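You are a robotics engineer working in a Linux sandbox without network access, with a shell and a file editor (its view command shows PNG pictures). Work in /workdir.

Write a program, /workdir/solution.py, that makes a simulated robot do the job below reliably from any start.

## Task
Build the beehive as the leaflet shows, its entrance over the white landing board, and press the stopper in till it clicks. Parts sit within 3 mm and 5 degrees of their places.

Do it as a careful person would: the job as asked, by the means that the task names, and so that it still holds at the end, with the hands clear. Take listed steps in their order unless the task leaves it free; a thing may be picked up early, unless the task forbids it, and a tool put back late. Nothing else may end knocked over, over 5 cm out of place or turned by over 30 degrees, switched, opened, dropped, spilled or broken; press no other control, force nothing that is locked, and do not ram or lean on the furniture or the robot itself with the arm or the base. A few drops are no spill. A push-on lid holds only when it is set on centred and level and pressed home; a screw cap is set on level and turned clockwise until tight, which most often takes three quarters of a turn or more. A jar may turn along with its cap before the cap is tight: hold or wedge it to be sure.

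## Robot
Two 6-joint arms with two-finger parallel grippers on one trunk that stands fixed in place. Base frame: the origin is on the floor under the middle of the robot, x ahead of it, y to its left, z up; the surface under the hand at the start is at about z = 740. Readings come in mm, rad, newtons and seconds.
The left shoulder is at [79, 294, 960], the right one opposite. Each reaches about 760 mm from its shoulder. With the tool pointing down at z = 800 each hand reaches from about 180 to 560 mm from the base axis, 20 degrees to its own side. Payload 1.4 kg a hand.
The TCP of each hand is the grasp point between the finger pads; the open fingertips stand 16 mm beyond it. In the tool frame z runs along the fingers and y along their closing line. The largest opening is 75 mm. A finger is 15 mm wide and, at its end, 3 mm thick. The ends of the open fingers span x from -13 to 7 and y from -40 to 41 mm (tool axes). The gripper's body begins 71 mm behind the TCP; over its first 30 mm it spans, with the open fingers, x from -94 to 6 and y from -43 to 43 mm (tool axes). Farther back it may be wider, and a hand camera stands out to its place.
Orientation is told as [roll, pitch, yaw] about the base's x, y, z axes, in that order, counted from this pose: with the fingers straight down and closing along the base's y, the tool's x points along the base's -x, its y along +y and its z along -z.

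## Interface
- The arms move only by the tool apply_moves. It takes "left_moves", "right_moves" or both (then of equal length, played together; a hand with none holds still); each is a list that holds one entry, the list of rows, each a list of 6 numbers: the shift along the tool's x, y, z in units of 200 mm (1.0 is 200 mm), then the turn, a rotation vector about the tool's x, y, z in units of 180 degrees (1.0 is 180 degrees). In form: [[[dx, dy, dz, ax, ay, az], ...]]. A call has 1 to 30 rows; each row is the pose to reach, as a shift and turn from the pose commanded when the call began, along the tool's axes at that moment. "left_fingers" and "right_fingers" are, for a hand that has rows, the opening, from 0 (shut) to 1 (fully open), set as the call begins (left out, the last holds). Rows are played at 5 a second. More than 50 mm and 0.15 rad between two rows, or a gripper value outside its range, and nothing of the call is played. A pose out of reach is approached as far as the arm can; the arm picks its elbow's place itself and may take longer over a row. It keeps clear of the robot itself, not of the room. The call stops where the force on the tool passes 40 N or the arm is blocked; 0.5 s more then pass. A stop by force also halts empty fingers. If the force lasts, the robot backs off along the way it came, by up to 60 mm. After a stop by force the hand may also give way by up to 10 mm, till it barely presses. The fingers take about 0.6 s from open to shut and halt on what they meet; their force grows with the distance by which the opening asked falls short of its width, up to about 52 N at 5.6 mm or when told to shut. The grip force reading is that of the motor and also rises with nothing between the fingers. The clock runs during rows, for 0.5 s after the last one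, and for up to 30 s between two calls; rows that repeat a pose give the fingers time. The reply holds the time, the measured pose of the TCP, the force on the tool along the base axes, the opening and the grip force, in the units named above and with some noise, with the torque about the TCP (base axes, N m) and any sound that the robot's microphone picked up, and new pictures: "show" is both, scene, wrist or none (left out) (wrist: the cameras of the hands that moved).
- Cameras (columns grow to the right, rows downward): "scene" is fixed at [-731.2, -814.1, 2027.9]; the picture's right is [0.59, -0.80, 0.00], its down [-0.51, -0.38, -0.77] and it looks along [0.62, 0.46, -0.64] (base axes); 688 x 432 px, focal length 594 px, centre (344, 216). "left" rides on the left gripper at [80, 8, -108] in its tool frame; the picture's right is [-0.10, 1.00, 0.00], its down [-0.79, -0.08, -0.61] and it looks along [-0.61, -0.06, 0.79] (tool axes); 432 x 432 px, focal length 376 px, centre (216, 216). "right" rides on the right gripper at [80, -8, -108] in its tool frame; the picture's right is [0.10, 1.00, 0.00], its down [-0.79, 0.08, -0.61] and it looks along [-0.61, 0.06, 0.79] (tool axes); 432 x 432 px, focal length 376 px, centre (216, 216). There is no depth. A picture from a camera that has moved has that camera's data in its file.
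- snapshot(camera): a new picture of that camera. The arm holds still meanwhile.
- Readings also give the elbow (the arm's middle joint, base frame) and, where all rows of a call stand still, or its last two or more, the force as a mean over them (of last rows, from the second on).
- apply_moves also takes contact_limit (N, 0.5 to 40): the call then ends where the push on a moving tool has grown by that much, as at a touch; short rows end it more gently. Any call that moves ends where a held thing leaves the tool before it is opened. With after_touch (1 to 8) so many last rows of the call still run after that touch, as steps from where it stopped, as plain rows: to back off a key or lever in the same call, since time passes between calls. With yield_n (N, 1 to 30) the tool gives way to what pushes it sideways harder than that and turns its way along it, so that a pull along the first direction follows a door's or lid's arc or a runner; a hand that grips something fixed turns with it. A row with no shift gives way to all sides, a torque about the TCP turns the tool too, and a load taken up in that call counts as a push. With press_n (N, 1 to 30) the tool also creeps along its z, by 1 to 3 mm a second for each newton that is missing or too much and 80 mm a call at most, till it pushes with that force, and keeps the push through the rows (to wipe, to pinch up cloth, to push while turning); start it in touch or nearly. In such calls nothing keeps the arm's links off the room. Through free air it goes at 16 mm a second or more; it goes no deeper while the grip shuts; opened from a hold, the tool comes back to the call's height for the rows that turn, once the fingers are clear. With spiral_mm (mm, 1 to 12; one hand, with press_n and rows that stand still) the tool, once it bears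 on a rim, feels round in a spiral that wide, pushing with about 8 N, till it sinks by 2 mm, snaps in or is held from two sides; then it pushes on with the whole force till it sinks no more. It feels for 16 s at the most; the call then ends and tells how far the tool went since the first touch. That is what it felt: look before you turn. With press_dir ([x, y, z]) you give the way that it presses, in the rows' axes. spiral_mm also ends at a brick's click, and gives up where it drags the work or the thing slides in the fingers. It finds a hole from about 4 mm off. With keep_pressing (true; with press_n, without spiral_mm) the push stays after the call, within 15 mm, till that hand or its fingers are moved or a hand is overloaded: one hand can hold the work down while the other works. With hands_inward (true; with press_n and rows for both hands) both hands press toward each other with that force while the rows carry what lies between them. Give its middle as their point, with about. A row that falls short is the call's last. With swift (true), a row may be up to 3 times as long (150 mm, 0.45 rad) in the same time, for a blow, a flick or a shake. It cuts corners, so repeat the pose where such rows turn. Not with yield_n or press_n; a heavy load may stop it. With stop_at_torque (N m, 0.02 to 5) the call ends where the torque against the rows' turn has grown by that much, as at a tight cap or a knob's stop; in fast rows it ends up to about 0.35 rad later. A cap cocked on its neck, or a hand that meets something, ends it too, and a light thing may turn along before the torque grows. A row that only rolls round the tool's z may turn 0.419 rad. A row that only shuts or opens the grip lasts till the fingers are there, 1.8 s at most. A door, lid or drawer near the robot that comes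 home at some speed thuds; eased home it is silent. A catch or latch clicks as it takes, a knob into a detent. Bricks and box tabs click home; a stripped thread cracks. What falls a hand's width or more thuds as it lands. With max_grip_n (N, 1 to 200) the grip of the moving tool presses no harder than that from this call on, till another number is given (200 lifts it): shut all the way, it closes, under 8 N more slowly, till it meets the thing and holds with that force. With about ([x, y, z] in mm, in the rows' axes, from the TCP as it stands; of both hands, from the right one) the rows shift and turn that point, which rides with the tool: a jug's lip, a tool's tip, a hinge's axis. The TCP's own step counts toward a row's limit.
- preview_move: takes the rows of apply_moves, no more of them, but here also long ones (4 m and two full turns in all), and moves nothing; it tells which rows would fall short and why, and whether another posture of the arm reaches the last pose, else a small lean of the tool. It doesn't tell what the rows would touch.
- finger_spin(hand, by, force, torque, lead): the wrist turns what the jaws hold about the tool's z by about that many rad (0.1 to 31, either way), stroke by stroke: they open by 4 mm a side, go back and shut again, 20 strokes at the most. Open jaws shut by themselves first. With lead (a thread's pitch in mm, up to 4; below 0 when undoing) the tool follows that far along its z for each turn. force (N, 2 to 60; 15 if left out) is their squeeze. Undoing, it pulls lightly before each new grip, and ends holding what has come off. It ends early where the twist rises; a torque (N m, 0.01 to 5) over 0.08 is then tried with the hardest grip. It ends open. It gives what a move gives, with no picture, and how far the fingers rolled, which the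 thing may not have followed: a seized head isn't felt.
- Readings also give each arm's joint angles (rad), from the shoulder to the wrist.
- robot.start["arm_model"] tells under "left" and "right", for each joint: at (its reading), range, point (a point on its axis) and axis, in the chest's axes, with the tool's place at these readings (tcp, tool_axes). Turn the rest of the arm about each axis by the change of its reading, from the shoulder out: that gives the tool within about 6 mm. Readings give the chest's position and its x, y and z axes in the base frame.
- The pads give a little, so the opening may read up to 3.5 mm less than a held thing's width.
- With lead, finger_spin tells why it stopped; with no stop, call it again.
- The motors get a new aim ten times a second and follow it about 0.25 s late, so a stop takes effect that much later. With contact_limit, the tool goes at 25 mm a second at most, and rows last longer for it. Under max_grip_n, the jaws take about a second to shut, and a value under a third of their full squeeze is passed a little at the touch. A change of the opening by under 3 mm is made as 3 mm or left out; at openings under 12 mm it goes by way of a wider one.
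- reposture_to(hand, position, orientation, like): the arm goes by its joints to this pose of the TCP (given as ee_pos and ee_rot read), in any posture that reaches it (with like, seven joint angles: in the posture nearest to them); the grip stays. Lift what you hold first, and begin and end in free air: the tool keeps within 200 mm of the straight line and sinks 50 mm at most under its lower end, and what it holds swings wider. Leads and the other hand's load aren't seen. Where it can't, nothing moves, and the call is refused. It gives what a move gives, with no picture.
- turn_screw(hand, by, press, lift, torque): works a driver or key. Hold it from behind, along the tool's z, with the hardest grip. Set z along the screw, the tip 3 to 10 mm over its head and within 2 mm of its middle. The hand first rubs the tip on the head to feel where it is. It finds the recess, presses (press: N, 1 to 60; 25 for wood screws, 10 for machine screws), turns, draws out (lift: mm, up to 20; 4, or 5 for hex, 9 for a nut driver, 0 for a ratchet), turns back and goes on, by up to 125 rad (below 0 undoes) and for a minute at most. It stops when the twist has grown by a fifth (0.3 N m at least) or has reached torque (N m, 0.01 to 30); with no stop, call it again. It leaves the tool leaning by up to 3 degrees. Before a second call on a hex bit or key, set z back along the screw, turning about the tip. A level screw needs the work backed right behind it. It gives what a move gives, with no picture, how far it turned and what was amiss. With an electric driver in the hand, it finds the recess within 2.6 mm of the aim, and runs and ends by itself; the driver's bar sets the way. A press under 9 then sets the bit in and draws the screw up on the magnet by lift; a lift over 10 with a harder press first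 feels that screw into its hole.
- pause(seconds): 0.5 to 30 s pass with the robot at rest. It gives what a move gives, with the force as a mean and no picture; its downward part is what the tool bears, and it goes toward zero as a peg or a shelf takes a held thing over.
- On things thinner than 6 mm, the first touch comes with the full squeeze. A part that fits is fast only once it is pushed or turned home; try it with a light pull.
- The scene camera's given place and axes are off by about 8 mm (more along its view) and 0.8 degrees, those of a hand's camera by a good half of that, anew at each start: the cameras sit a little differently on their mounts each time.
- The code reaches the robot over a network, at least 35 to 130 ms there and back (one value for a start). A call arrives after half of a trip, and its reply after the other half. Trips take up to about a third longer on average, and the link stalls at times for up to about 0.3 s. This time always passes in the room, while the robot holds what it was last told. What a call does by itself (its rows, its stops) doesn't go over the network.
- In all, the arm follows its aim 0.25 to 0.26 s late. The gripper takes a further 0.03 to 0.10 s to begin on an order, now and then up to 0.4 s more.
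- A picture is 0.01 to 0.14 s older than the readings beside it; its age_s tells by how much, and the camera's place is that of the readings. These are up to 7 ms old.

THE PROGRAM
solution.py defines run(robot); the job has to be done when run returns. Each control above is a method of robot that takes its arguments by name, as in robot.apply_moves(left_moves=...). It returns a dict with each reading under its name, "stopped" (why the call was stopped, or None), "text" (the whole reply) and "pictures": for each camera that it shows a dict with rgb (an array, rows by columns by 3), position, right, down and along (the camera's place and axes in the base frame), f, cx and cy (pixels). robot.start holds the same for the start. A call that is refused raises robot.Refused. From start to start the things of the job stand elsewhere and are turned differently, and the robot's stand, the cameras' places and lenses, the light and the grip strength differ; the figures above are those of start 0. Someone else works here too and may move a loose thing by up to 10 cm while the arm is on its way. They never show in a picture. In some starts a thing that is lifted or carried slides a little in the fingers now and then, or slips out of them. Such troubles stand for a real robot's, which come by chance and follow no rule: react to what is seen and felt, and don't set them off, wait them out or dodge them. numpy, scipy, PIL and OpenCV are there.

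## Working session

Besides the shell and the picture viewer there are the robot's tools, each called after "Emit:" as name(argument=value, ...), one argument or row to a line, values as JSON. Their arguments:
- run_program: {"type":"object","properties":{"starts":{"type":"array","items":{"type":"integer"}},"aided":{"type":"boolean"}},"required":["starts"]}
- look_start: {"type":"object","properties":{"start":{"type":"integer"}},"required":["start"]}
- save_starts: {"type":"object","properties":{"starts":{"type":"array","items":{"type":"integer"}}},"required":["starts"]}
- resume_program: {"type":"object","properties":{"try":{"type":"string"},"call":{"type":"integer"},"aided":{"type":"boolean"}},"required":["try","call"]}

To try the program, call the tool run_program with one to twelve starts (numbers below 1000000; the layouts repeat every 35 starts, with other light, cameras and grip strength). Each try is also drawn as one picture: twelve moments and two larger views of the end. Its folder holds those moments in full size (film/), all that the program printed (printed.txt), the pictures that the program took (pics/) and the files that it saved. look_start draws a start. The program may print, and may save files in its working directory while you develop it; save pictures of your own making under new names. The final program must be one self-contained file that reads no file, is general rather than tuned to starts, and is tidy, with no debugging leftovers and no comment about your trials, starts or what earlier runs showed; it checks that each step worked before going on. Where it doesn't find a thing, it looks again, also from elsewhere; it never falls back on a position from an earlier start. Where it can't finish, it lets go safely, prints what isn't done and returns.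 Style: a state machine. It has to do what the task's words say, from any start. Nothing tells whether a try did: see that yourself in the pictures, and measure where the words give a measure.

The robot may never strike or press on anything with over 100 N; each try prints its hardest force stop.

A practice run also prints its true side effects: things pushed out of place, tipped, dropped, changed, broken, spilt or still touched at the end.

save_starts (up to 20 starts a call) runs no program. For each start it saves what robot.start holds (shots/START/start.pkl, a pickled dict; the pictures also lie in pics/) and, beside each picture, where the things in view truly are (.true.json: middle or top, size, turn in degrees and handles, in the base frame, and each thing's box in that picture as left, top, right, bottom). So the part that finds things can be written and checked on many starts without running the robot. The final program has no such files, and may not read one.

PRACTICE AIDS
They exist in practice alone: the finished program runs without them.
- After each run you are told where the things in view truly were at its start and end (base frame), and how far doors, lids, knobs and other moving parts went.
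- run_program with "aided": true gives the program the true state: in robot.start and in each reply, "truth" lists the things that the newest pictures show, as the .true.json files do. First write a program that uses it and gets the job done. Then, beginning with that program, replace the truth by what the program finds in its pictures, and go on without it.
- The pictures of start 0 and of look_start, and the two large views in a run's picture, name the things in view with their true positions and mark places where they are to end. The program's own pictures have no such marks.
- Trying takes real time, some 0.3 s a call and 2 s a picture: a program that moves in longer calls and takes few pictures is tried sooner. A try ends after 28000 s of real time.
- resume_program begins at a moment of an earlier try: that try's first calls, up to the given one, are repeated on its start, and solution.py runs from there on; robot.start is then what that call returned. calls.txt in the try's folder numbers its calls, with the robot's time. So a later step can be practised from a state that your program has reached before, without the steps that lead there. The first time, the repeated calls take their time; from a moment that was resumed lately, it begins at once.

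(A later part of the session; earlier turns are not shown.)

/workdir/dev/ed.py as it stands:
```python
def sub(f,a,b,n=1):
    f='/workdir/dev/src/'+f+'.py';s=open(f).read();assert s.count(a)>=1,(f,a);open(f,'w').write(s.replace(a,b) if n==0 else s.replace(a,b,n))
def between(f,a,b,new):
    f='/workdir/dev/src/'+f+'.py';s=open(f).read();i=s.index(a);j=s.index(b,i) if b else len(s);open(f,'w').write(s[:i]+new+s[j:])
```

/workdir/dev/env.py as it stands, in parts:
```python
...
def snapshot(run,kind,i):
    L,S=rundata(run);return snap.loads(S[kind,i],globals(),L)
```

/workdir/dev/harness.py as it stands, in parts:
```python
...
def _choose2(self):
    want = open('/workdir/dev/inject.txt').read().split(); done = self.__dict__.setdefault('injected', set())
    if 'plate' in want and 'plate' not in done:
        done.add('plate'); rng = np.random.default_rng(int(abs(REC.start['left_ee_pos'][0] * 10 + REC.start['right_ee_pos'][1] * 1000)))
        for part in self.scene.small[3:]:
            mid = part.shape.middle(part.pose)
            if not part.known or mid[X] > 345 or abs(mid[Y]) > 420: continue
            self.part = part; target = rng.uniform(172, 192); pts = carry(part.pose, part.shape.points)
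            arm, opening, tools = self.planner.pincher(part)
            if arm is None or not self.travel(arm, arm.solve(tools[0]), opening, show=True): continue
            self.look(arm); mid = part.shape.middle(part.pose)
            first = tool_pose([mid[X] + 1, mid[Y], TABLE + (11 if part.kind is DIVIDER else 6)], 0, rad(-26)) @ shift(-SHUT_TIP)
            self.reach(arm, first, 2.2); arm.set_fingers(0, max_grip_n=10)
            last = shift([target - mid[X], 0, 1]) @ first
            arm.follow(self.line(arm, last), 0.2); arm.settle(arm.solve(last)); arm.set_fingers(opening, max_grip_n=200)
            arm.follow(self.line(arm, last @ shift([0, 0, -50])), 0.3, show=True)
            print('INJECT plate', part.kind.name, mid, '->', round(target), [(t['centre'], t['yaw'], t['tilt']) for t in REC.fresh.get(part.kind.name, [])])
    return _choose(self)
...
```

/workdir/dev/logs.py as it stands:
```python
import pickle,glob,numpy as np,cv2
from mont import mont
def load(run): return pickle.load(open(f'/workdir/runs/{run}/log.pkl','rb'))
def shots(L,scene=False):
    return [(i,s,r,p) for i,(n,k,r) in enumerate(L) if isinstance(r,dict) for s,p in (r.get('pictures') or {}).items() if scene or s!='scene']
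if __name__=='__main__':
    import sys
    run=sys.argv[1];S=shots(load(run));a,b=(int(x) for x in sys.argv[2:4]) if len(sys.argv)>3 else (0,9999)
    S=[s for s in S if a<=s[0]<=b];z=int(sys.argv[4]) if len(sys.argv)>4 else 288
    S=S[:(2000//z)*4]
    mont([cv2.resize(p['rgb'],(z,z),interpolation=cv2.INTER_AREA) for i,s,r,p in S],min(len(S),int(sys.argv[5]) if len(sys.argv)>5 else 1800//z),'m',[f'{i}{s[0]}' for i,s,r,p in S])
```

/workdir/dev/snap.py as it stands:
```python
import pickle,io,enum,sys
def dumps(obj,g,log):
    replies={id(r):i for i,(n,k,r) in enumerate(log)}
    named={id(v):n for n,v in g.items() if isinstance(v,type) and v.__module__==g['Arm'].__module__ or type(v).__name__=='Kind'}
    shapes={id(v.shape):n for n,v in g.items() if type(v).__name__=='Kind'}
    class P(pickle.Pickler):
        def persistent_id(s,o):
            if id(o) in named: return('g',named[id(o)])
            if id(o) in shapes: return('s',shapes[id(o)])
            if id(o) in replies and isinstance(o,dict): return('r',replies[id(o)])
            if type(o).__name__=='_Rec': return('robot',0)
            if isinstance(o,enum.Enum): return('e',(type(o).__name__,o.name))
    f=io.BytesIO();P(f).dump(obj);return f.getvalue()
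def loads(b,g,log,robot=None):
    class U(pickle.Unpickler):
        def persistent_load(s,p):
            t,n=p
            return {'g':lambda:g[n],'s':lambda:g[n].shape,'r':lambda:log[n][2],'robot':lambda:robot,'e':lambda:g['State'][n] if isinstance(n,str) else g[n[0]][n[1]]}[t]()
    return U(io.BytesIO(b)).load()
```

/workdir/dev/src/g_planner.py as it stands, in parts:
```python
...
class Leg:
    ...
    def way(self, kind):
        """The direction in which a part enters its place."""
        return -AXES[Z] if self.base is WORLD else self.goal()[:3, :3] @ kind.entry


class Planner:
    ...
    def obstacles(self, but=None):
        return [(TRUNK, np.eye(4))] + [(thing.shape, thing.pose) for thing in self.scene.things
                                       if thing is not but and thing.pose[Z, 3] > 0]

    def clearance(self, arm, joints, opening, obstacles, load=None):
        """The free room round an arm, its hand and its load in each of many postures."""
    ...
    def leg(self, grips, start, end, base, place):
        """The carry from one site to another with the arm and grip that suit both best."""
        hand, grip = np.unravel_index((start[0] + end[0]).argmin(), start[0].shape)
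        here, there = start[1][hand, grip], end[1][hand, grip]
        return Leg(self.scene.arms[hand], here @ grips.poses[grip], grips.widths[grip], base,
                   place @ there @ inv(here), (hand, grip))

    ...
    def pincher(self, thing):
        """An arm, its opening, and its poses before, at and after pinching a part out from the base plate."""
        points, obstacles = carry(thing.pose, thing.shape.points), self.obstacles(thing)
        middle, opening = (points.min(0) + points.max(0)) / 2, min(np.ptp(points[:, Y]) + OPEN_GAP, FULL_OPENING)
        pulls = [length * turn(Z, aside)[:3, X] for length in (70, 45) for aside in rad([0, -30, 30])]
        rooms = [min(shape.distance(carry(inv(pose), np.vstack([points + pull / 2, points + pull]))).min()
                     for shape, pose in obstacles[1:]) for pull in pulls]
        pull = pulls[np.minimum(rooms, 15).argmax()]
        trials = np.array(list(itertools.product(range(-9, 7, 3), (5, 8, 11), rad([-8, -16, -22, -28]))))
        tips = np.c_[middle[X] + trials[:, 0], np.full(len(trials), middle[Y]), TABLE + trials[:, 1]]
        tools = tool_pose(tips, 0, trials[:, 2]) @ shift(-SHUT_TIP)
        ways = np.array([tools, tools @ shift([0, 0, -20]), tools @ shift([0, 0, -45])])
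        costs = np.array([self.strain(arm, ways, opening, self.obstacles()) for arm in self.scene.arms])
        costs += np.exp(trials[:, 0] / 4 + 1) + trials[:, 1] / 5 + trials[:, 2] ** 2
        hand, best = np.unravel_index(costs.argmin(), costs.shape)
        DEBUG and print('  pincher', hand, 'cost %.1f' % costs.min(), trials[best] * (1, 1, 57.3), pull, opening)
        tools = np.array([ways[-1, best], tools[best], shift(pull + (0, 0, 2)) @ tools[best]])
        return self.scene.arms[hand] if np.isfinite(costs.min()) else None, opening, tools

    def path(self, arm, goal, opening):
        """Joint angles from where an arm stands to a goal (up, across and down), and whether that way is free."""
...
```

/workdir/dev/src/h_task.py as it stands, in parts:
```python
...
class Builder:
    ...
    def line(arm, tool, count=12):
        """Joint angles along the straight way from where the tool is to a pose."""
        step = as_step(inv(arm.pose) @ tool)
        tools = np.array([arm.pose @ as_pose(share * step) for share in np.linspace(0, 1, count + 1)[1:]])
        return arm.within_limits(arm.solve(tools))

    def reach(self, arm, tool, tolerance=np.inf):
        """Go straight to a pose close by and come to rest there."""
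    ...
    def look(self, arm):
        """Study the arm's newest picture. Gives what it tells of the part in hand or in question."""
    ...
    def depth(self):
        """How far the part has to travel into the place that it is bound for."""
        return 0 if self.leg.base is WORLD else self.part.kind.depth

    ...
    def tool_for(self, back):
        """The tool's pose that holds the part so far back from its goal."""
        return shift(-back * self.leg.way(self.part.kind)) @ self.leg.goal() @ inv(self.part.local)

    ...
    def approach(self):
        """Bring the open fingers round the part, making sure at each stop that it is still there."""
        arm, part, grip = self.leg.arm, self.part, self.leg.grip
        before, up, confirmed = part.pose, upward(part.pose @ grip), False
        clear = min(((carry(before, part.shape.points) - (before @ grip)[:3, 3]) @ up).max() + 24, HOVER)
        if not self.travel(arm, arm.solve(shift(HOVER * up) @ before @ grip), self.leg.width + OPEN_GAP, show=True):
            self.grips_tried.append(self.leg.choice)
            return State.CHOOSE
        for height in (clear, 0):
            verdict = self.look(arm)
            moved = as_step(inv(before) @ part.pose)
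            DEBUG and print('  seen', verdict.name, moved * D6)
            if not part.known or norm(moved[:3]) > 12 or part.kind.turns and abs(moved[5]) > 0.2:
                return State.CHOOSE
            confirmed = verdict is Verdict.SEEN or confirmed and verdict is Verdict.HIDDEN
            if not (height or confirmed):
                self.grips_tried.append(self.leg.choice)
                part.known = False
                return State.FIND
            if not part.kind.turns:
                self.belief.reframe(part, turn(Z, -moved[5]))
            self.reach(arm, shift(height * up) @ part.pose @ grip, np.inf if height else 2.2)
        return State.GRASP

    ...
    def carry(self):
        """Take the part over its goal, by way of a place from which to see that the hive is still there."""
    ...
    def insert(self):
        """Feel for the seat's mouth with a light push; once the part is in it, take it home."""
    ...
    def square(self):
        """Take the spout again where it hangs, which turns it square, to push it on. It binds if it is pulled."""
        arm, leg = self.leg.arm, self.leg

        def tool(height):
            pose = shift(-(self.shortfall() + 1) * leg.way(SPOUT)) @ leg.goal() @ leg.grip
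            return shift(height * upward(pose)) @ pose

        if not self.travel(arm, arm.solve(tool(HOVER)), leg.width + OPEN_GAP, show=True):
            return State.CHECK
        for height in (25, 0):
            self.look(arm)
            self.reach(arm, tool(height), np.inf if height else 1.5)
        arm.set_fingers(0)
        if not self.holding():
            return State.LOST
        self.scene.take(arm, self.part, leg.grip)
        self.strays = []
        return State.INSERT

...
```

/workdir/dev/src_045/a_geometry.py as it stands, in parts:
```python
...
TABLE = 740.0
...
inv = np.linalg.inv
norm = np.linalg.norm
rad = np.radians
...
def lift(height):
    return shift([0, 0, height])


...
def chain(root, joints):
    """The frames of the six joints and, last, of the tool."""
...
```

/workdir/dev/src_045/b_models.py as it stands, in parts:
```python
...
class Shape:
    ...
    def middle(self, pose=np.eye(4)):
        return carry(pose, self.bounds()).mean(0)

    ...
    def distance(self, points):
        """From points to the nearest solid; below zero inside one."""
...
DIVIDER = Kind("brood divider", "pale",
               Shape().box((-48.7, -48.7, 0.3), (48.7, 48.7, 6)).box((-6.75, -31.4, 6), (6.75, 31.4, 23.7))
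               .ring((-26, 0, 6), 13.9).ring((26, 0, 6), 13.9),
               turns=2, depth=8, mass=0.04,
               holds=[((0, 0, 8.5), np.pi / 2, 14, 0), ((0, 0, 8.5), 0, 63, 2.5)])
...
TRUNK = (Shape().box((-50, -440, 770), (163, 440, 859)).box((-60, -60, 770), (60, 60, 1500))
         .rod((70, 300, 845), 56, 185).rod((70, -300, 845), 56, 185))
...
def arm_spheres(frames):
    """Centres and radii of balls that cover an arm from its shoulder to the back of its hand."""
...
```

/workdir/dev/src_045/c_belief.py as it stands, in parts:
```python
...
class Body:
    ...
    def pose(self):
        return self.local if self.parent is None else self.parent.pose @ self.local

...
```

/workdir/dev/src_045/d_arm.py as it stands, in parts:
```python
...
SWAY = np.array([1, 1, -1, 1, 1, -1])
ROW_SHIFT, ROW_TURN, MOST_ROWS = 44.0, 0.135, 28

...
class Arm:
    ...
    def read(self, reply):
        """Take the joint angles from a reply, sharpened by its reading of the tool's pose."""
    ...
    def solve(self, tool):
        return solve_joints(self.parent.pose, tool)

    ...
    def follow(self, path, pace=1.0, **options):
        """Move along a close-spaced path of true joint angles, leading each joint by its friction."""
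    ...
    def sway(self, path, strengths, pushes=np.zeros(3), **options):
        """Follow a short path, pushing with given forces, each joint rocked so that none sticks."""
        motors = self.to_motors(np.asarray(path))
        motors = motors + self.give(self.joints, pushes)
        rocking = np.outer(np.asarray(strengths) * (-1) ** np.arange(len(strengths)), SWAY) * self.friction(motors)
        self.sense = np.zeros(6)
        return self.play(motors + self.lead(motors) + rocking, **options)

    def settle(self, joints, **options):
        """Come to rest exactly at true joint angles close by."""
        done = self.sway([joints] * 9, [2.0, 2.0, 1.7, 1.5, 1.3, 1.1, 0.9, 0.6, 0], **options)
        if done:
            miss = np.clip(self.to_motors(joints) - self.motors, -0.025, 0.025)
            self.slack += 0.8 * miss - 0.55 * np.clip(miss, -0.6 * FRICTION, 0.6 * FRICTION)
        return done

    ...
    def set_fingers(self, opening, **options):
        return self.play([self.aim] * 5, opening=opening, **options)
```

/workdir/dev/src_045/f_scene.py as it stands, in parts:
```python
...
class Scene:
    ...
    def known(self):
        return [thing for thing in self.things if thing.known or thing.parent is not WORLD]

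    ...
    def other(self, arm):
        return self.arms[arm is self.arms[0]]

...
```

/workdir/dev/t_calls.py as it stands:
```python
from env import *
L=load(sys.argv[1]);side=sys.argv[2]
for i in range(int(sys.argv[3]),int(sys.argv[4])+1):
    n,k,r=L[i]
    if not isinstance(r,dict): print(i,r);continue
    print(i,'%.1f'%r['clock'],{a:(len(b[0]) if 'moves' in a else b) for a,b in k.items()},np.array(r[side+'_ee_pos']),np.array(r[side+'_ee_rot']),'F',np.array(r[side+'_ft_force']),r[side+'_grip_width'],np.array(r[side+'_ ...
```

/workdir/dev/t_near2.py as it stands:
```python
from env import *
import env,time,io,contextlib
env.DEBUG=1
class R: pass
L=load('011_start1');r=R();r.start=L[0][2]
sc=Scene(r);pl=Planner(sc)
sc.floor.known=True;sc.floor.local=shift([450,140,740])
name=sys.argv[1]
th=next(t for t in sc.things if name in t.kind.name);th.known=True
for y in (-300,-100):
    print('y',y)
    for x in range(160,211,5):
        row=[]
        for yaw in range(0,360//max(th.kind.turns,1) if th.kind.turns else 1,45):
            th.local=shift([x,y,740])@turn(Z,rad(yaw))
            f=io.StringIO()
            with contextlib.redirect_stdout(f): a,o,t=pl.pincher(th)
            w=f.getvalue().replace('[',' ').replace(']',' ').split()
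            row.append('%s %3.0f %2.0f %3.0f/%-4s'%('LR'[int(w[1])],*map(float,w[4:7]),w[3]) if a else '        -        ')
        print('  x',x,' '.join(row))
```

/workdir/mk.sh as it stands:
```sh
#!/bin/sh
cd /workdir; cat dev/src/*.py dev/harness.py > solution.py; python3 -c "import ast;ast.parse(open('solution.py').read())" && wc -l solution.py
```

```bash
cd /workdir/dev; python3 - <<'EOF'
from ed import *
sub('d_arm','''        """Come to rest exactly at true joint angles close by."""
        done = self.sway([joints] * 9, [2.0, 2.0, 1.7, 1.5, 1.3, 1.1, 0.9, 0.6, 0], **options)
        if done:
''','''        """Come to rest exactly at true joint angles close by, and learn from the miss unless something is in the way."""
        done = self.sway([joints] * 9, [2.0, 2.0, 1.7, 1.5, 1.3, 1.1, 0.9, 0.6, 0], **options)
        if done and norm(self.reply[self.side + "_ft_force"]) < BLOCKING_FORCE:
''')
sub('d_arm','''ROW_SHIFT, ROW_TURN''','''BLOCKING_FORCE = 18.0
ROW_SHIFT, ROW_TURN''')
sub('h_task','''part.pose @ grip, np.inf if height else 2.2)''','''part.pose @ grip, 4 if height else 2.2)''')
sub('h_task','''            self.reach(arm, tool(height), np.inf if height else 1.5)''','''            self.reach(arm, tool(height), 3 if height else 1.5)''')
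sub('h_task','''        self.look(arm)
        moved = part.shape.middle(part.pose) - part.shape.middle(before)
''','''        self.reach(arm, tools[0], 2.5)
        self.look(arm)
        moved = part.shape.middle(part.pose) - part.shape.middle(before)
''')
sub('h_task','''        self.reach(arm, first, 2.2)
        arm.set_fingers(0, max''','''        self.reach(arm, first)
        arm.set_fingers(0, max''')
sub('g_planner','''        trials = np.array(list(itertools.product(range(-9, 7, 3), (5, 8, 11), rad([-8, -16, -22, -28]))))
''','''        outermost = points[points[:, Z] > TABLE + 12, X].max() - middle[X]
        trials = np.array(list(itertools.product(np.arange(-9, outermost - 6, 3), (5, 8, 11), rad([-8, -16, -22, -28]))))
''')
sub('g_planner','''np.exp(trials[:, 0] / 4 + 1) + trials''','''0.06 * (trials[:, 0] + 9) ** 2 + trials''')
EOF
sed -i 's/range(160,211,5)/range(150,201,5)/' t_near2.py; python3 t_near2.py spout | head -12; python3 t_near2.py cup | head -12; python3 t_near2.py divider | head -12
python3 - <<'EOF'
# force readings after free settles, to check the threshold
import sys;sys.path.insert(0,'/workdir/dev')
from env import *
F=[]
for run in sorted(glob.glob('/workdir/runs/044_*')):
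    for n,k,r in load(os.path.basename(run)):
        for s in('left','right'):
            if isinstance(r,dict) and s+'_moves' in k and len(k[s+'_moves'][0])==9 and k.get('show')=='wrist': F.append(norm(r[s+'_ft_force']))
print(len(F),np.percentile(F,[50,90,97,99,100]))
EOF
```

```text
y -300
  x 150         -                 -                 -                 -                 -                 -                 -                 -        
  x 155         -         R  12  5 -28/37.0         -         R  12  5 -28/37.0         -                 -                 -                 -        
  x 160         -         R   9  5 -28/28.3 R  12  5 -28/29.8 R   9  5 -28/28.3         -         R  12  5 -28/37.6 R  12  5 -28/36.1 R  12  5 -28/37.6
  x 165 R   6  5 -28/23.1 R   6  5 -28/16.8 R   6  5 -28/17.1 R   6  5 -28/16.8 R   6  5 -28/23.1 R   9  5 -28/29.0 R   9  5 -28/22.9 R   9  5 -28/29.0
  x 170 R   3  5 -28/12.0 R   0  5 -28/8.3  R   3  5 -28/12.0 R   0  5 -28/8.3  R   3  5 -28/12.0 R   6  5 -28/16.9 R   6  5 -28/16.8 R   6  5 -28/16.9
  x 175 R   0  5 -28/8.2  R  -3  5 -28/5.5  R  -3  5 -28/5.5  R  -3  5 -28/5.5  R   0  5 -28/8.2  R   0  5 -28/8.5  R   0  5 -28/8.2  R   0  5 -28/8.5 
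  x 180 R  -6  5 -28/3.9  R  -9  5 -28/3.3  R  -9  5 -28/3.6  R  -9  5 -28/3.3  R  -6  5 -28/3.9  R  -3  5 -28/5.5  R  -6  5 -28/4.0  R  -3  5 -28/5.5 
  x 185 R  -6  5 -28/2.4  R  -9  5 -28/1.8  R  -6  5 -28/2.4  R  -9  5 -28/1.8  R  -6  5 -28/2.4  R  -9  5 -28/3.4  R  -9  5 -28/3.3  R  -9  5 -28/3.4 
  x 190 R  -9  5 -28/1.8  R  -9  5 -28/1.8  R  -9  5 -28/1.8  R  -9  5 -28/1.8  R  -9  5 -28/1.8  R  -6  5 -28/2.4  R  -9  5 -28/1.8  R  -6  5 -28/2.4 
  x 195 R  -9  5 -28/1.8  R  -9  5 -28/1.8  R  -9  5 -28/1.8  R  -9  5 -28/1.8  R  -9  5 -28/1.8  R  -9  5 -28/1.8  R  -9  5 -28/1.8  R  -9  5 -28/1.8 
  x 200 R  -9  5 -22/1.6  R  -9  5 -22/1.6  R  -9  5 -22/1.6  R  -9  5 -22/1.6  R  -9  5 -22/1.6  R  -9  5 -28/1.8  R  -9  5 -22/1.6  R  -9  5 -28/1.8 
y -300
  x 150         -        
  x 155         -        
  x 160         -        
  x 165 R   6  5 -28/23.1
  x 170 R   3  5 -28/12.0
  x 175 R   0  5 -28/8.2 
  x 180 R  -6  5 -28/3.9 
  x 185 R  -6  5 -28/2.4 
  x 190 R  -9  5 -28/1.8 
  x 195 R  -9  5 -28/1.8 
  x 200 R  -9  5 -22/1.6 
y -300
  x 150         -                 -         R  21  8 -28/65.4         -        
  x 155         -         R  18  8 -28/54.9 R  18  8 -28/54.9 R  18  8 -28/54.9
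  x 160         -         R  12  8 -28/37.6 R  12  8 -28/37.6 R  12  8 -28/37.6
  x 165         -         R   6  8 -28/24.9 R   6  8 -28/24.9 R   6  8 -28/24.9
  x 170         -         R   6 11 -28/18.1 R   6 11 -28/18.1 R   6 11 -28/18.1
  x 175 R  -3  8 -28/13.3 R   3 11 -28/13.2 R   3 11 -28/13.2 R   3 11 -28/13.2
  x 180 R  -3 11 -28/6.7  R  -3 11 -28/6.7  R  -3 11 -28/6.7  R  -3 11 -28/6.7 
  x 185 R  -6 11 -28/3.6  R  -6 11 -28/3.6  R  -6 11 -28/3.6  R  -6 11 -28/3.6 
  x 190 R  -9 11 -28/3.0  R  -9 11 -28/3.0  R  -9 11 -28/3.0  R  -9 11 -28/3.0 
  x 195 R  -9 11 -28/3.0  R  -9 11 -28/3.0  R  -9 11 -28/3.0  R  -9 11 -28/3.0 
  x 200 R  -9 11 -22/2.8  R  -9 11 -22/2.8  R  -9 11 -22/2.8  R  -9 11 -22/2.8 
447 [ 3.55  8.91 11.72 13.23 16.26]
```

```bash
cd /workdir/dev; python3 - <<'EOF'
from ed import *
sub('d_arm','BLOCKING_FORCE = 18.0','BLOCKING_FORCE = 20.0')
sub('d_arm','''"""Come to rest exactly at true joint angles close by, and learn from the miss unless something is in the way."""''','''"""Come to rest exactly at true joint angles close by. A miss in free air corrects the later aims."""''')
sub('g_planner','''        outermost = points[points[:, Z] > TABLE + 12, X].max() - middle[X]
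        trials = np.array(list(itertools.product(np.arange(-9, outermost - 6, 3), (5, 8, 11), rad([-8, -16, -22, -28]))))
''','''        shallowest = max(points[points[:, Z] > middle[Z], X].max() - middle[X] - 6, 0)
        trials = np.array(list(itertools.product(np.arange(-9, shallowest, 3), (5, 8, 11), rad([-8, -16, -22, -28]))))
''')
s=open('harness.py').read()
s=s.replace("arm.follow(self.line(arm, last), 0.2); arm.settle(arm.solve(last)); arm.set_fingers","arm.follow(self.line(arm, last), 0.2); arm.sway([arm.solve(last)] * 5, [2, 1.5, 1, 0.6, 0]); arm.set_fingers")
s=s.replace("target = rng.uniform(172, 192);","target = rng.uniform(170, 190) + 15 * (part.kind is DIVIDER);")
open('harness.py','w').write(s)
EOF
cd ..; ./mk.sh
```

```text
2477 solution.py
```

Emit:
run_program(
  starts=[0,17,42,53],
  aided=true,
)

```text
start 0: the program ran to its end; ended at 692 s after 276 calls; force stops 0; side effects: none; picture: runs/048_start0/film.png
truly, at the start (base frame, mm): hive floor middle [407.0, 179.0, 759.0], turned 98.0 degrees; yellow nest box middle [249.0, 419.0, 770.0], turned -168.0 degrees; entrance spout middle [561.0, -180.0, 753.0], turned -84.0 degrees; brood divider middle [212.0, -82.0, 752.0], turned -152.0 degrees; green brood box middle [468.0, 378.0, 770.0], turned -88.0 degrees; blue honey box middle [492.0, 576.0, 763.0], turned 4.0 degrees; feeder cup middle [523.0, -245.0, 753.0], turned 116.0 degrees; feeder cup middle [372.0, -317.0, 753.0], turned 19.0 degrees; red hive roof middle [406.0, -101.0, 758.0], turned -79.0 degrees; vent stopper middle [251.0, -259.0, 753.0], turned 88.0 degrees; stopper holder middle [370.0, -245.0, 748.0], turned -90.0 degrees; leaflet middle [669.0, 108.0, 873.0], turned -93.0 degrees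; mill post middle [355.0, -815.0, 781.0], turned -90.0 degrees; mill post middle [435.0, -815.0, 781.0], turned -90.0 degrees
truly, at the end (base frame, mm): hive floor middle [407.0, 179.0, 759.0], turned 98.0 degrees; yellow nest box middle [392.0, 177.0, 798.0], turned 98.0 degrees; green brood box middle [392.0, 177.0, 848.0], turned -82.0 degrees; blue honey box middle [393.0, 177.0, 891.0], turned -82.0 degrees; red hive roof middle [392.0, 178.0, 922.0], turned -82.0 degrees; vent stopper middle [392.0, 178.0, 924.0], turned -144.0 degrees; stopper holder middle [370.0, -245.0, 748.0], turned -90.0 degrees; mill post middle [355.0, -815.0, 781.0], turned -90.0 degrees
FINISH #274 t=688 
real 1856 cpu 73 sim 692.3 calls 277 pics 129

start 17: the program ran to its end; ended at 582 s after 199 calls; force stops 0; side effects: none; picture: runs/048_start17/film.png
truly, at the start (base frame, mm): hive floor middle [384.0, 122.0, 759.0], turned -98.0 degrees; yellow nest box middle [229.0, 426.0, 770.0], turned 12.0 degrees; entrance spout middle [592.0, -230.0, 753.0], turned 136.0 degrees; brood divider middle [212.0, -126.0, 752.0], turned -128.0 degrees; green brood box middle [452.0, 323.0, 770.0], turned -97.0 degrees; blue honey box middle [464.0, 548.0, 763.0], turned -101.0 degrees; feeder cup middle [338.0, -415.0, 753.0], turned 54.0 degrees; feeder cup middle [252.0, -336.0, 753.0], turned -50.0 degrees; red hive roof middle [456.0, -80.0, 758.0], turned -87.0 degrees; vent stopper middle [317.0, -167.0, 753.0], turned -20.0 degrees; stopper holder middle [370.0, -295.0, 748.0], turned -90.0 degrees; leaflet middle [677.0, 92.0, 873.0], turned -84.0 degrees
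truly, at the end (base frame, mm): hive floor middle [385.0, 122.0, 759.0], turned -98.0 degrees; yellow nest box middle [399.0, 120.0, 798.0], turned -98.0 degrees; entrance spout middle [329.0, 130.0, 791.0], turned -98.0 degrees; brood divider middle [139.0, -117.0, 752.0], turned -111.0 degrees; green brood box middle [452.0, 323.0, 770.0], turned -97.0 degrees; blue honey box middle [464.0, 548.0, 763.0], turned -101.0 degrees; feeder cup middle [182.0, -413.0, 753.0], turned 53.0 degrees; feeder cup middle [173.0, -334.0, 753.0], turned -49.0 degrees; red hive roof middle [455.0, -80.0, 758.0], turned -87.0 degrees; vent stopper middle [185.0, -170.0, 753.0], turned -22.0 degrees; stopper holder middle [370.0, -295.0, 748.0], turned -90.0 degrees
Not done: the vent stopper is not in its place.
real 1312 cpu 155 sim 582.0 calls 200 pics 111

start 42: the program ran to its end; ended at 778 s after 313 calls; force stops 0; side effects: none; picture: runs/048_start42/film.png
truly, at the start (base frame, mm): hive floor middle [359.0, 60.0, 759.0], turned -80.0 degrees; yellow nest box middle [231.0, 260.0, 770.0], turned -86.0 degrees; entrance spout middle [307.0, -179.0, 753.0], turned -6.0 degrees; brood divider middle [225.0, -306.0, 752.0], turned 164.0 degrees; green brood box middle [442.0, 288.0, 770.0], turned -104.0 degrees; blue honey box middle [443.0, 513.0, 763.0], turned 7.0 degrees; feeder cup middle [326.0, -99.0, 753.0], turned 82.0 degrees; feeder cup middle [521.0, -402.0, 753.0], turned -29.0 degrees; red hive roof middle [474.0, -135.0, 758.0], turned -92.0 degrees; vent stopper middle [321.0, -401.0, 753.0], turned 93.0 degrees; stopper holder middle [370.0, -345.0, 748.0], turned -90.0 degrees; leaflet middle [682.0, 139.0, 873.0], turned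 -85.0 degrees
truly, at the end (base frame, mm): hive floor middle [360.0, 60.0, 759.0], turned -80.0 degrees; yellow nest box middle [375.0, 63.0, 798.0], turned -80.0 degrees; entrance spout middle [303.0, 50.0, 791.0], turned -81.0 degrees; green brood box middle [375.0, 62.0, 848.0], turned -80.0 degrees; blue honey box middle [374.0, 62.0, 891.0], turned -80.0 degrees; red hive roof middle [374.0, 61.0, 922.0], turned -80.0 degrees; vent stopper middle [374.0, 61.0, 924.0], turned -136.0 degrees; stopper holder middle [370.0, -345.0, 748.0], turned -90.0 degrees
FINISH #311 t=774 
real 1984 cpu 80 sim 778.0 calls 314 pics 149

start 53: the program ran to its end; ended at 337 s after 108 calls; force stops 0; side effects: none; picture: runs/048_start53/film.png
truly, at the start (base frame, mm): hive floor middle [436.0, 138.0, 759.0], turned -91.0 degrees; yellow nest box middle [255.0, 324.0, 770.0], turned -76.0 degrees; entrance spout middle [332.0, -63.0, 753.0], turned 71.0 degrees; brood divider middle [219.0, 42.0, 752.0], turned -163.0 degrees; green brood box middle [432.0, 339.0, 770.0], turned -85.0 degrees; blue honey box middle [433.0, 548.0, 763.0], turned 72.0 degrees; feeder cup middle [319.0, -356.0, 753.0], turned 88.0 degrees; feeder cup middle [285.0, -198.0, 753.0], turned 146.0 degrees; red hive roof middle [578.0, -230.0, 758.0], turned 176.0 degrees; vent stopper middle [482.0, -99.0, 753.0], turned -143.0 degrees; stopper holder middle [370.0, -295.0, 748.0], turned -90.0 degrees; leaflet middle [683.0, 114.0, 873.0], turned -87.0 degrees
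truly, at the end (base frame, mm): hive floor middle [436.0, 138.0, 759.0], turned -91.0 degrees; yellow nest box middle [451.0, 137.0, 798.0], turned -91.0 degrees; entrance spout middle [175.0, -60.0, 753.0], turned 90.0 degrees; brood divider middle [163.0, 47.0, 752.0], turned -102.0 degrees; green brood box middle [432.0, 339.0, 770.0], turned -85.0 degrees; blue honey box middle [433.0, 548.0, 763.0], turned 72.0 degrees; feeder cup middle [183.0, -354.0, 753.0], turned 88.0 degrees; feeder cup middle [171.0, -197.0, 753.0], turned 147.0 degrees; red hive roof middle [578.0, -230.0, 758.0], turned 176.0 degrees; vent stopper middle [482.0, -99.0, 753.0], turned -143.0 degrees; stopper holder middle [370.0, -295.0, 748.0], turned -90.0 degrees
Not done: the vent stopper is not in its place.
real 758 cpu 84 sim 336.7 calls 109 pics 57
```

```bash
cd /workdir; for s in 0 42 17 53; do echo "=== $s"; grep -n -A5 -E "^INJECT|^DRAW" runs/048_start$s/out.txt | grep -E "INJECT|DRAW|pincher|pinched|NOTE|FIND" | cut -c1-170 | head -30; grep NOTE runs/048_start$s/out.txt | cut -c1-200; done; tail -32 runs/048_start53/out.txt | cut -c1-160
```

```text
=== 0
6:INJECT plate brood divider [213.4 -80.6 752.1] -> 205 [([178.0, -81.0, 752.0], -91.0, 0)]
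7-  pincher 1 cost 1.1 [-9.  5. -8.] [ 60.6 -35.    0. ] 43.72840375985524
10:INJECT plate vent stopper [ 253.7 -259.   753. ] -> 189 [([188.0, -259.0, 753.0], 86.0, 0)]
98:DRAW #113 t=296 
99-  pincher 1 cost 8.0 [  0.  11. -28.] [70.  0.  0.] 75.0
101-  pinched 13.9 [-0.6  1.  -0.5 -0.3 -0.1 -0.3]
   NOTE call 240 the right forearm leant on something, up to 7 N
   NOTE call 271 heard: snap
=== 42
5:INJECT plate brood divider [ 227.4 -306.2  752.1] -> 195 [([193.0, -307.0, 752.0], 164.0, 0)]
6-  pincher 1 cost 1.1 [-9.  5. -8.] [ 60.6 -35.    0. ] 57.00809787639068
8:INJECT plate entrance spout [ 307.4 -179.8  752.9] -> 177 [([173.0, -180.0, 753.0], 4.0, 0)]
9-  pincher 1 cost 1.1 [-9.  5. -8.] [45.  0.  0.] 45.883106092788665
11:INJECT plate feeder cup [327.6 -98.4 753.5] -> 180 [([179.0, -99.0, 753.0], 81.0, 0), ([521.0, -402.0, 753.0], -29.0, 0)]
12-  pincher 1 cost 1.1 [-9.  5. -8.] [70.  0.  0.] 43.79307717825725
14:INJECT plate vent stopper [ 322.6 -401.1  753.1] -> 177 [([177.0, -401.0, 753.0], 93.0, 0)]
61:DRAW #80 t=203 
62-  pincher 1 cost 8.2 [  0.   5. -28.] [70.  0.  0.] 56.167869736676096
64-  pinched 38.8 [-1.4  1.  -1.4 -0.1 -0.2 -0.1]
88:DRAW #106 t=267 
89-  pincher 1 cost 3.0 [ -9.  11. -28.] [70.  0.  0.] 75.0
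91-  pinched 64.6 [-0.4 -0.3  0.3  0.   0.   0.1]
224:DRAW #225 t=571 
225-  pincher 0 cost 3.0 [ -9.   5. -16.] [70.  0.  0.] 45.9999024105811
228-  pinched 27.0 [-0.   0.5  0.5  0.   0.  -0.2]
272:DRAW #270 t=680 
273-  pincher 1 cost 4.1 [ -6.   5. -28.] [70.  0.  0.] 43.800103221271115
275-  pinched 25.1 [-0.1 -0.4 -0.6 -0.   0.1  0. ]
   NOTE call 308 heard: snap
=== 17
6:INJECT plate brood divider [ 211.  -129.   752.1] -> 201 [([195.0, -126.0, 752.0], -90.0, 0)]
7-  pincher 1 cost 1.1 [-9.  5. -8.] [70.  0.  0.] 45.929916751974474
9:INJECT plate feeder cup [ 251.4 -339.4  753.5] -> 174 [([338.0, -415.0, 753.0], 54.0, 0), ([173.0, -334.0, 753.0], -49.0, 0)]
10-  pincher 1 cost 1.1 [-9.  5. -8.] [70.  0.  0.] 45.99999969428421
12:INJECT plate feeder cup [ 337.7 -419.7  753.5] -> 181 [([182.0, -413.0, 753.0], 53.0, 0), ([173.0, -334.0, 753.0], -49.0, 0)]
13-  pincher 1 cost 1.1 [-9.  5. -8.] [ 60.6 -35.    0. ] 43.7988113335912
17:INJECT plate vent stopper [ 316.6 -169.9  753. ] -> 189 [([185.0, -170.0, 753.0], -22.0, 57)]
108:DRAW #143 t=367 
109-  pincher 0 cost inf [-9.  5. -8.] [70.  0.  0.] 75.0
110-FIND #143 t=367 
112-FIND #163 t=445 
116:DRAW #196 t=562 
117-  pincher 0 cost inf [-9.  5. -8.] [70.  0.  0.] 75.0
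118-FIND #196 t=562 
=== 53
6:INJECT plate brood divider [218.7  42.5 752.1] -> 193 [([163.0, 47.0, 752.0], -102.0, 0)]
7-  pincher 1 cost 1.1 [-9.  5. -8.] [70.  0.  0.] 48.79081372952234
9:INJECT plate entrance spout [332.8 -62.7 753. ] -> 178 [([175.0, -60.0, 753.0], 90.0, 0)]
10-  pincher 1 cost 1.1 [-9.  5. -8.] [70.  0.  0.] 45.999990817711364
12:INJECT plate feeder cup [ 319.8 -358.1  753.6] -> 185 [([183.0, -354.0, 753.0], 88.0, 0), ([285.0, -198.0, 753.0], 146.0, 0)]
13-  pincher 1 cost 1.1 [-9.  5. -8.] [70.  0.  0.] 45.99999991832422
15:INJECT plate feeder cup [ 285.8 -199.2  753.5] -> 173 [([183.0, -354.0, 753.0], 88.0, 0), ([171.0, -197.0, 753.0], 147.0, 0)]
  seen HIDDEN [ 0. -0.  0.  0.  0.  0.]
FIND #88 t=257 
  tight path -22.0 room 3.3 True
CHOOSE #89 t=262 
  plan cost 10.9 left tilt -8 hold 1 to [255.  223.9]
APPROACH #89 t=262 entrance spout
  seen HIDDEN [ 0.  0.  0.  0. -0.  0.]
  seen HIDDEN [ 0.  0.  0.  0. -0.  0.]
FIND #94 t=282 
  tight path -22.3 room 1.4 True
CHOOSE #95 t=287 
  plan cost 11.1 right tilt -8 hold 1 to [230. -76.]
APPROACH #95 t=287 entrance spout
  seen HIDDEN [ 0. -0.  0. -0.  0. -0.]
  seen HIDDEN [ 0. -0.  0. -0.  0. -0.]
FIND #100 t=306 
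  tight path -22.5 room 2.5 True
CHOOSE #101 t=311 
  plan cost 12.8 left tilt -8 hold 1 to [255.  223.9]
APPROACH #101 t=311 entrance spout
  seen HIDDEN [-0. -0.  0.  0.  0.  0.]
  seen HIDDEN [-0. -0.  0.  0.  0.  0.]
FIND #106 t=331 
Not done: the entrance spout is not in its place.
Not done: the brood divider is not in its place.
Not done: the green brood box is not in its place.
Not done: the blue honey box is not in its place.
Not done: the feeder cup is not in its place.
Not done: the feeder cup is not in its place.
Not done: the red hive roof is not in its place.
Not done: the vent stopper is not in its place.
real 758 cpu 84 sim 336.7 calls 109 pics 57
```

```bash
cd /workdir; grep -E "ELSEWHERE.*divider|INJECT" runs/048_start17/out.txt | cut -c1-150; grep -B14 -A22 "call 240" runs/048_start0/out.txt | cut -c1-170; cd dev; python3 t_calls.py 048_start0 right 236 243 | cut -c1-230; grep -h "leant" ../runs/0[34]*/out.txt ../runs/0[34]*/calls.txt | wc -l;  grep -l "leant" ../runs/*/out.txt
```

```text
   ELSEWHERE call 22 brood divider [204.0, -125.0, 752.0] -90.0 0 was [[212.0, -126.0, 752.0]]
   ELSEWHERE call 23 brood divider [193.0, -127.0, 753.0] -91.0 0 was [[204.0, -125.0, 752.0]]
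INJECT plate brood divider [ 211.  -129.   752.1] -> 201 [([195.0, -126.0, 752.0], -90.0, 0)]
INJECT plate feeder cup [ 251.4 -339.4  753.5] -> 174 [([338.0, -415.0, 753.0], 54.0, 0), ([173.0, -334.0, 753.0], -49.0, 0)]
INJECT plate feeder cup [ 337.7 -419.7  753.5] -> 181 [([182.0, -413.0, 753.0], 53.0, 0), ([173.0, -334.0, 753.0], -49.0, 0)]
   ELSEWHERE call 49 brood divider [140.0, -118.0, 752.0] -110.0 0 was [[195.0, -126.0, 752.0]]
INJECT plate vent stopper [ 316.6 -169.9  753. ] -> 189 [([185.0, -170.0, 753.0], -22.0, 57)]
  plan cost 5.0 left tilt 28 hold 0 to seat
APPROACH #227 t=576 vent stopper
  seen SEEN [-64.5  -3.9   0.   -0.    0.    3.9]
CHOOSE #228 t=580 
  plan cost 9.3 right tilt -24 hold 0 to [ 255. -100.]
APPROACH #228 t=580 vent stopper
  seen SEEN [ 0.1  0.1  0.  -0.  -0.   0.3]
  seen SEEN [ 0.2  0.1 -0.  -0.  -0.  -3.1]
GRASP #236 t=602 
  off grip SEEN [-1.3 -0.4 -0.2  0.4 -0.1 -0.7]
  in hand SEEN 24.5 [ 0.3  0.1 -0.2 -0.4  0.6  0.6]
CARRY #238 t=605 
  tight path -5.3 room 8.1 True
ALIGN #239 t=610 
   NOTE call 240 the right forearm leant on something, up to 7 N
  align  S None [-1.  -0.3  5.1  0.1  0.3 -0. ] +- [1.7 1.5 0.9] 
INSERT #241 t=614 
RELEASE #242 t=616 
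CHOOSE #245 t=621 
  plan cost 4.0 left tilt 14 hold 0 to seat
APPROACH #245 t=621 vent stopper
  seen SEEN [ 0.3 -0.3 -0.  -0.   0.  -0. ]
  seen SEEN [ 0.2 -0.1  0.  -0.   0.   0. ]
GRASP #252 t=641 
  off grip SEEN [ 0.5  0.6  0.5 -0.2  0.1  0.1]
  in hand SEEN 24.5 [-0.4 -0.1  0.1 -0.   0.4  0.2]
CARRY #254 t=645 
  carried True [0. 0. 0.] SEEN ['H', 'H', 'H', 'H', 'S'] [ 0.2 -1.3  0.   0.1 -0.   0.4]
  allows margin 0.52 room 1.0
ALIGN #255 t=649 
  align  S S [ 0.9 -0.8 14.8 -0.3  0.5  0. ] +- [0.6 0.4 0.5] | true [ 1.4  0.2 15. ] yaw -61 tilt 1
  allows margin 0.50 room 1.1
INSERT #257 t=654 
  mouth [-0.   1.   3.8  0.2 -0.4  0. ] | true [-0. -0.  5.] yaw -62 tilt 0
  home [-0.3  0.1  0.9 -0.3  0.2  0. ] | true [-0. -0.  1.] yaw -62 tilt 0
RELEASE #259 t=660 
CHECK #262 t=665 
236 601.8 {'show': 'wrist', 'right_moves': 9} [ 191.8 -259.4  776.7] [-0.02  0.47 -0.04] F [ 0.8  0.  -1. ] 43.5 [0.16 0.54 0.   2.31 0.77 1.5  0.18] None
237 603.7 {'show': 'none', 'right_fingers': 0.0, 'right_moves': 5} [ 191.7 -259.1  776.7] [-0.02  0.47 -0.04] F [-1.4 -0.2  0.2] 24.5 [0.16 0.54 0.   2.31 0.77 1.5  0.18] None
238 605.1 {'show': 'wrist', 'right_moves': 4} [ 193.9 -259.3  811. ] [-0.02  0.47 -0.04] F [-0.4  0.7 -4.5] 24.5 [0.16 0.41 0.   2.29 0.9  1.5  0.18] None
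239 609.6 {'show': 'none', 'right_moves': 16} [ 260.4 -103.3  816.2] [0.01 0.44 1.32] F [-3.4 -7.   0.2] 24.5 [ 0.92  0.74  0.    1.65  1.16  1.72 -0.36] None
240 611.2 {'show': 'none', 'right_moves': 5} [ 257.4 -105.3  781.9] [0.02 0.45 1.32] F [1.5 0.3 0.1] 24.5 [ 0.93  0.83  0.    1.67  1.07  1.72 -0.36] None
241 613.7 {'show': 'wrist', 'right_moves': 9} [ 258.  -104.5  782.6] [0.02 0.45 1.32] F [ 1.4  1.9 -1. ] 24.5 [ 0.92  0.82  0.    1.67  1.07  1.72 -0.36] None
242 616.4 {'show': 'none', 'right_moves': 10} [ 259.2 -101.   777. ] [0.01 0.43 1.32] F [ 3.   3.6 -0.2] 24.5 [ 0.93  0.83  0.    1.67  1.05  1.72 -0.36] None
243 617.9 {'show': 'none', 'right_moves': 4} [ 258.8 -101.6  777.3] [0.01 0.43 1.31] F [-0.1 -0.2  0.4] 24.5 [ 0.93  0.83  0.    1.67  1.05  1.72 -0.35] None
1
../runs/048_start0/out.txt
```

```bash
cd /workdir/dev; python3 - <<'EOF'
from env import *
b,arm,a=snapshot('048_start0','look',241)
c,r=arm_spheres(arm.frames)
for t in b.scene.known():
    d=t.shape.distance(carry(inv(t.pose),c))-r
    if d.min()<40: print(t.kind.name,d.round(), t.pose[:3,3])
print(np.c_[c,r].round())
print(TRUNK.distance(c)-r)
o=b.scene.other(arm);c2,r2=arm_spheres(o.frames);print((norm(c[:,None]-c2,axis=2)-r[:,None]-r2).min())
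EOF
ls ../runs/048_start0/film; ls ../runs/048_start0/pics | tail -30 | head -12
```

```text
[[  62. -282.  959.   48.]
 [  84. -251.  995.   48.]
 [ 107. -220. 1031.   48.]
 [ 130. -188. 1067.   48.]
 [ 153. -157. 1103.   48.]
 [ 175. -126. 1139.   48.]
 [ 224.  -61. 1131.   42.]
 [ 242.  -39. 1093.   42.]
 [ 260.  -16. 1055.   42.]
 [ 277.    6. 1017.   42.]
 [ 295.   29.  979.   42.]
 [ 280.    6.  910.   42.]
 [ 275.  -15.  860.   36.]
 [ 278.   -2.  890.   36.]
 [ 249. -124.  913.   18.]
 [ 258.  -88.  910.   17.]
 [ 265.  -56.  898.   20.]]
[-84.58 -52.98 -15.49  31.75  83.19  84.7  122.2  139.92 157.65 152.77 136.25  85.47  76.18  83.22  83.78  90.64  89.51]
268.6570669885629
00_0s.png
01_23s.png
02_75s.png
03_98s.png
04_122s.png
05_160s.png
06_220s.png
07_279s.png
08_351s.png
09_436s.png
10_570s.png
11_692s.png
285_right.json
285_right.png
289_right.json
289_right.png
292_left.json
292_left.png
295_left.json
295_left.png
297_left.json
297_left.png
299_left.json
299_left.png
```

```bash
cd /workdir/dev; python3 - <<'EOF'
from env import *
b,st=snapshot('048_start0','state',238);arm=b.leg.arm
hover=lift(30)@b.tool_for(b.depth()+8)
path,free=b.planner.path(arm,arm.solve(hover),arm.opening)
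for j in path[::2]:
    f=chain(arm.parent.pose,j);c,r=arm_spheres(f)
    d={t.kind.name[:6]:(t.shape.distance(carry(inv(t.pose),c))-r)[3:] for t in b.scene.known() if t is not arm.load}
    k=min(d,key=lambda k:d[k].min())
    print(f[-1][:3,3].round(),j.round(2),k,d[k].argmin()+3,d[k].min().round(),b.planner.clearance(arm,j[None],arm.opening,b.planner.obstacles(arm.load),arm.load).round())
L=load('048_start0');print(L[240][2]['text']);print(L[239][2]['text'][-300:])
EOF
grep -n -i "lean" ../runs/048_start0/calls.txt | head
```

```text
[ 194. -257.  804.] [ 0.16  0.43  0.72 -0.72  0.07 -0.15] stoppe 12 114.0 [8.]
[ 199. -253.  809.] [ 0.2   0.43  0.69 -0.69  0.06 -0.12] stoppe 12 117.0 [14.]
[ 207. -247.  809.] [ 0.26  0.45  0.65 -0.67  0.04 -0.08] stoppe 12 115.0 [20.]
[ 214. -240.  809.] [ 0.31  0.47  0.61 -0.66  0.03 -0.04] stoppe 12 113.0 [25.]
[ 221. -232.  808.] [ 0.36  0.5   0.57 -0.65  0.01 -0.01] stoppe 12 112.0 [25.]
[ 227. -223.  808.] [ 0.42  0.52  0.52 -0.63 -0.    0.03] stoppe 12 113.0 [24.]
[ 233. -214.  808.] [ 0.47  0.55  0.48 -0.61 -0.02  0.07] stoppe 12 117.0 [24.]
[ 239. -203.  808.] [ 0.52  0.57  0.44 -0.6  -0.03  0.11] stoppe 12 123.0 [23.]
[ 244. -191.  807.] [ 0.58  0.59  0.39 -0.58 -0.05  0.15] stoppe 12 131.0 [23.]
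[ 248. -179.  807.] [ 0.63  0.62  0.35 -0.56 -0.06  0.18] stoppe 12 141.0 [24.]
[ 252. -165.  807.] [ 0.68  0.64  0.3  -0.55 -0.08  0.22] red hi 11 135.0 [24.]
[ 254. -151.  807.] [ 0.74  0.67  0.25 -0.53 -0.09  0.26] red hi 11 116.0 [25.]
[ 256. -136.  807.] [ 0.79  0.7   0.21 -0.51 -0.11  0.3 ] red hi 11 97.0 [26.]
[ 257. -121.  807.] [ 0.84  0.72  0.16 -0.49 -0.12  0.33] red hi 11 80.0 [27.]
[ 257. -105.  807.] [ 0.9   0.75  0.11 -0.47 -0.14  0.37] red hi 11 65.0 [28.]
clock: 611.2
left_ee_pos: [214.1, 517.5, 984.8]
left_ee_rot: [-0.004, 0.007, 0.194]
left_ft_force: [0.0, 0.7, 0.1]
left_ft_torque: [-0.01, 0.0, 0.03]
left_grip_width: 43.9
left_finger_force: 0.0
left_joint angles: [-0.852, 0.112, 0.0, 1.689, 1.347, 1.573, -0.658]
left_elbow: [93.2, 336.9, 1222.1]
right_ee_pos: [257.4, -105.3, 781.9]
right_ee_rot: [0.021, 0.45, 1.325]
right_ft_force: [1.5, 0.3, 0.1]
right_ft_torque: [-0.06, 0.02, 0.07]
right_grip_width: 24.5
right_finger_force: 52.1
right_joint angles: [0.925, 0.826, 0.0, 1.669, 1.073, 1.723, -0.363]
right_elbow: [189.0, -129.0, 1138.9]
right joints allow a turn about the tool's z of: [2.443, -1.222]
the right forearm leant on something, up to 7 N
chest position: [0.1, -0.1, 960.1]
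chest axes: [[1.0, 0.0, 0.0], [0.0, 1.0, 0.0], [0.0, 0.0, 1.0]]
 24.5
right_finger_force: 52.3
right_joint angles: [0.922, 0.744, 0.0, 1.648, 1.161, 1.724, -0.363]
right_elbow: [180.0, -142.0, 1154.0]
right joints allow a turn about the tool's z of: [2.443, -1.745]
chest position: [0.1, -0.1, 960.1]
chest axes: [[1.0, 0.0, 0.0], [0.0, 1.0, 0.0], [0.0, 0.0, 1.0]]
```

```bash
cd /workdir; sed -n 238,243p runs/048_start0/calls.txt | cut -c1-200; cat > solution.py <<'EOF'
def run(robot):
    print(robot.start["text"])
    robot.snapshot(camera="scene")
    robot.snapshot(camera="left")
    print(robot.pause(seconds=1)["text"])
EOF
```

```text
238 605.1 s apply_moves
239 609.6 s apply_moves
240 611.2 s apply_moves
241 613.7 s apply_moves
242 616.4 s apply_moves
243 617.9 s apply_moves
```

Emit:
resume_program(
  try="048_start0",
  call=240,
)

```text
start 0: the program ran to its end; ended at 613 s after 3 calls; force stops 0; side effects: yd hive stopper is still touched; picture: runs/049_start0/film.png
truly, at the start (base frame, mm): hive floor middle [407.0, 179.0, 759.0], turned 98.0 degrees; yellow nest box middle [249.0, 419.0, 770.0], turned -168.0 degrees; entrance spout middle [561.0, -180.0, 753.0], turned -84.0 degrees; brood divider middle [212.0, -82.0, 752.0], turned -152.0 degrees; green brood box middle [468.0, 378.0, 770.0], turned -88.0 degrees; blue honey box middle [492.0, 576.0, 763.0], turned 4.0 degrees; feeder cup middle [523.0, -245.0, 753.0], turned 116.0 degrees; feeder cup middle [372.0, -317.0, 753.0], turned 19.0 degrees; red hive roof middle [406.0, -101.0, 758.0], turned -79.0 degrees; vent stopper middle [251.0, -259.0, 753.0], turned 88.0 degrees; stopper holder middle [370.0, -245.0, 748.0], turned -90.0 degrees; leaflet middle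 [669.0, 108.0, 873.0], turned -93.0 degrees; mill post middle [355.0, -815.0, 781.0], turned -90.0 degrees; mill post middle [435.0, -815.0, 781.0], turned -90.0 degrees
truly, at the end (base frame, mm): hive floor middle [407.0, 179.0, 759.0], turned 98.0 degrees; yellow nest box middle [392.0, 177.0, 798.0], turned 98.0 degrees; green brood box middle [392.0, 177.0, 848.0], turned -82.0 degrees; blue honey box middle [392.0, 177.0, 891.0], turned -82.0 degrees; red hive roof middle [393.0, 178.0, 922.0], turned -82.0 degrees; vent stopper middle [255.0, -104.0, 758.0], turned 163.0 degrees; stopper holder middle [370.0, -245.0, 748.0], turned -90.0 degrees
clock: 611.2
left_ee_pos: [214.2, 517.4, 984.8]
left_ee_rot: [-0.003, 0.007, 0.194]
left_ft_force: [0.8, 0.1, 1.0]
left_ft_torque: [0.0, 0.01, -0.03]
left_grip_width: 43.9
left_finger_force: 0.0
left_joint angles: [-0.852, 0.112, 0.0, 1.689, 1.347, 1.573, -0.658]
left_elbow: [93.1, 337.1, 1221.9]
right_ee_pos: [257.5, -105.4, 781.9]
right_ee_rot: [0.021, 0.45, 1.325]
right_ft_force: [1.5, 1.2, 1.1]
right_ft_torque: [-0.05, -0.01, 0.03]
right_grip_width: 24.5
right_finger_force: 51.8
right_joint angles: [0.925, 0.826, 0.0, 1.669, 1.073, 1.723, -0.363]
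right_elbow: [189.1, -128.9, 1139.0]
right joints allow a turn about the tool's z of: [2.443, -1.222]
the right forearm leant on something, up to 7 N
chest position: [0.1, -0.1, 960.1]
chest axes: [[1.0, 0.0, 0.0], [0.0, 1.0, 0.0], [0.0, 0.0, 1.0]]
clock: 613.2
left_ee_pos: [214.2, 517.3, 984.8]
left_ee_rot: [-0.003, 0.007, 0.194]
left_ft_force: [0.6, -0.5, -0.1]
left_mean force: [0.27, 0.4, 0.72]
left_ft_torque: [-0.04, 0.01, -0.01]
left_grip_width: 43.9
left_finger_force: 0.0
left_joint angles: [-0.852, 0.112, 0.0, 1.689, 1.347, 1.573, -0.658]
left_elbow: [93.1, 337.1, 1221.9]
right_ee_pos: [257.4, -105.2, 781.9]
right_ee_rot: [0.021, 0.45, 1.326]
right_ft_force: [0.3, -0.8, 1.2]
right_mean force: [0.28, -0.65, 0.98]
right_ft_torque: [-0.04, -0.02, -0.04]
right_grip_width: 24.5
right_finger_force: 51.6
right_joint angles: [0.925, 0.826, 0.0, 1.67, 1.073, 1.723, -0.363]
right_elbow: [189.1, -128.9, 1139.0]
chest position: [0.1, -0.1, 960.1]
chest axes: [[1.0, 0.0, 0.0], [0.0, 1.0, 0.0], [0.0, 0.0, 1.0]]
```

```bash
cd /workdir; cp dev/sol_045.py solution.py; ls runs/049_start0/pics | tail -4
```

```text
286_scene.json
286_scene.png
287_left.json
287_left.png
```

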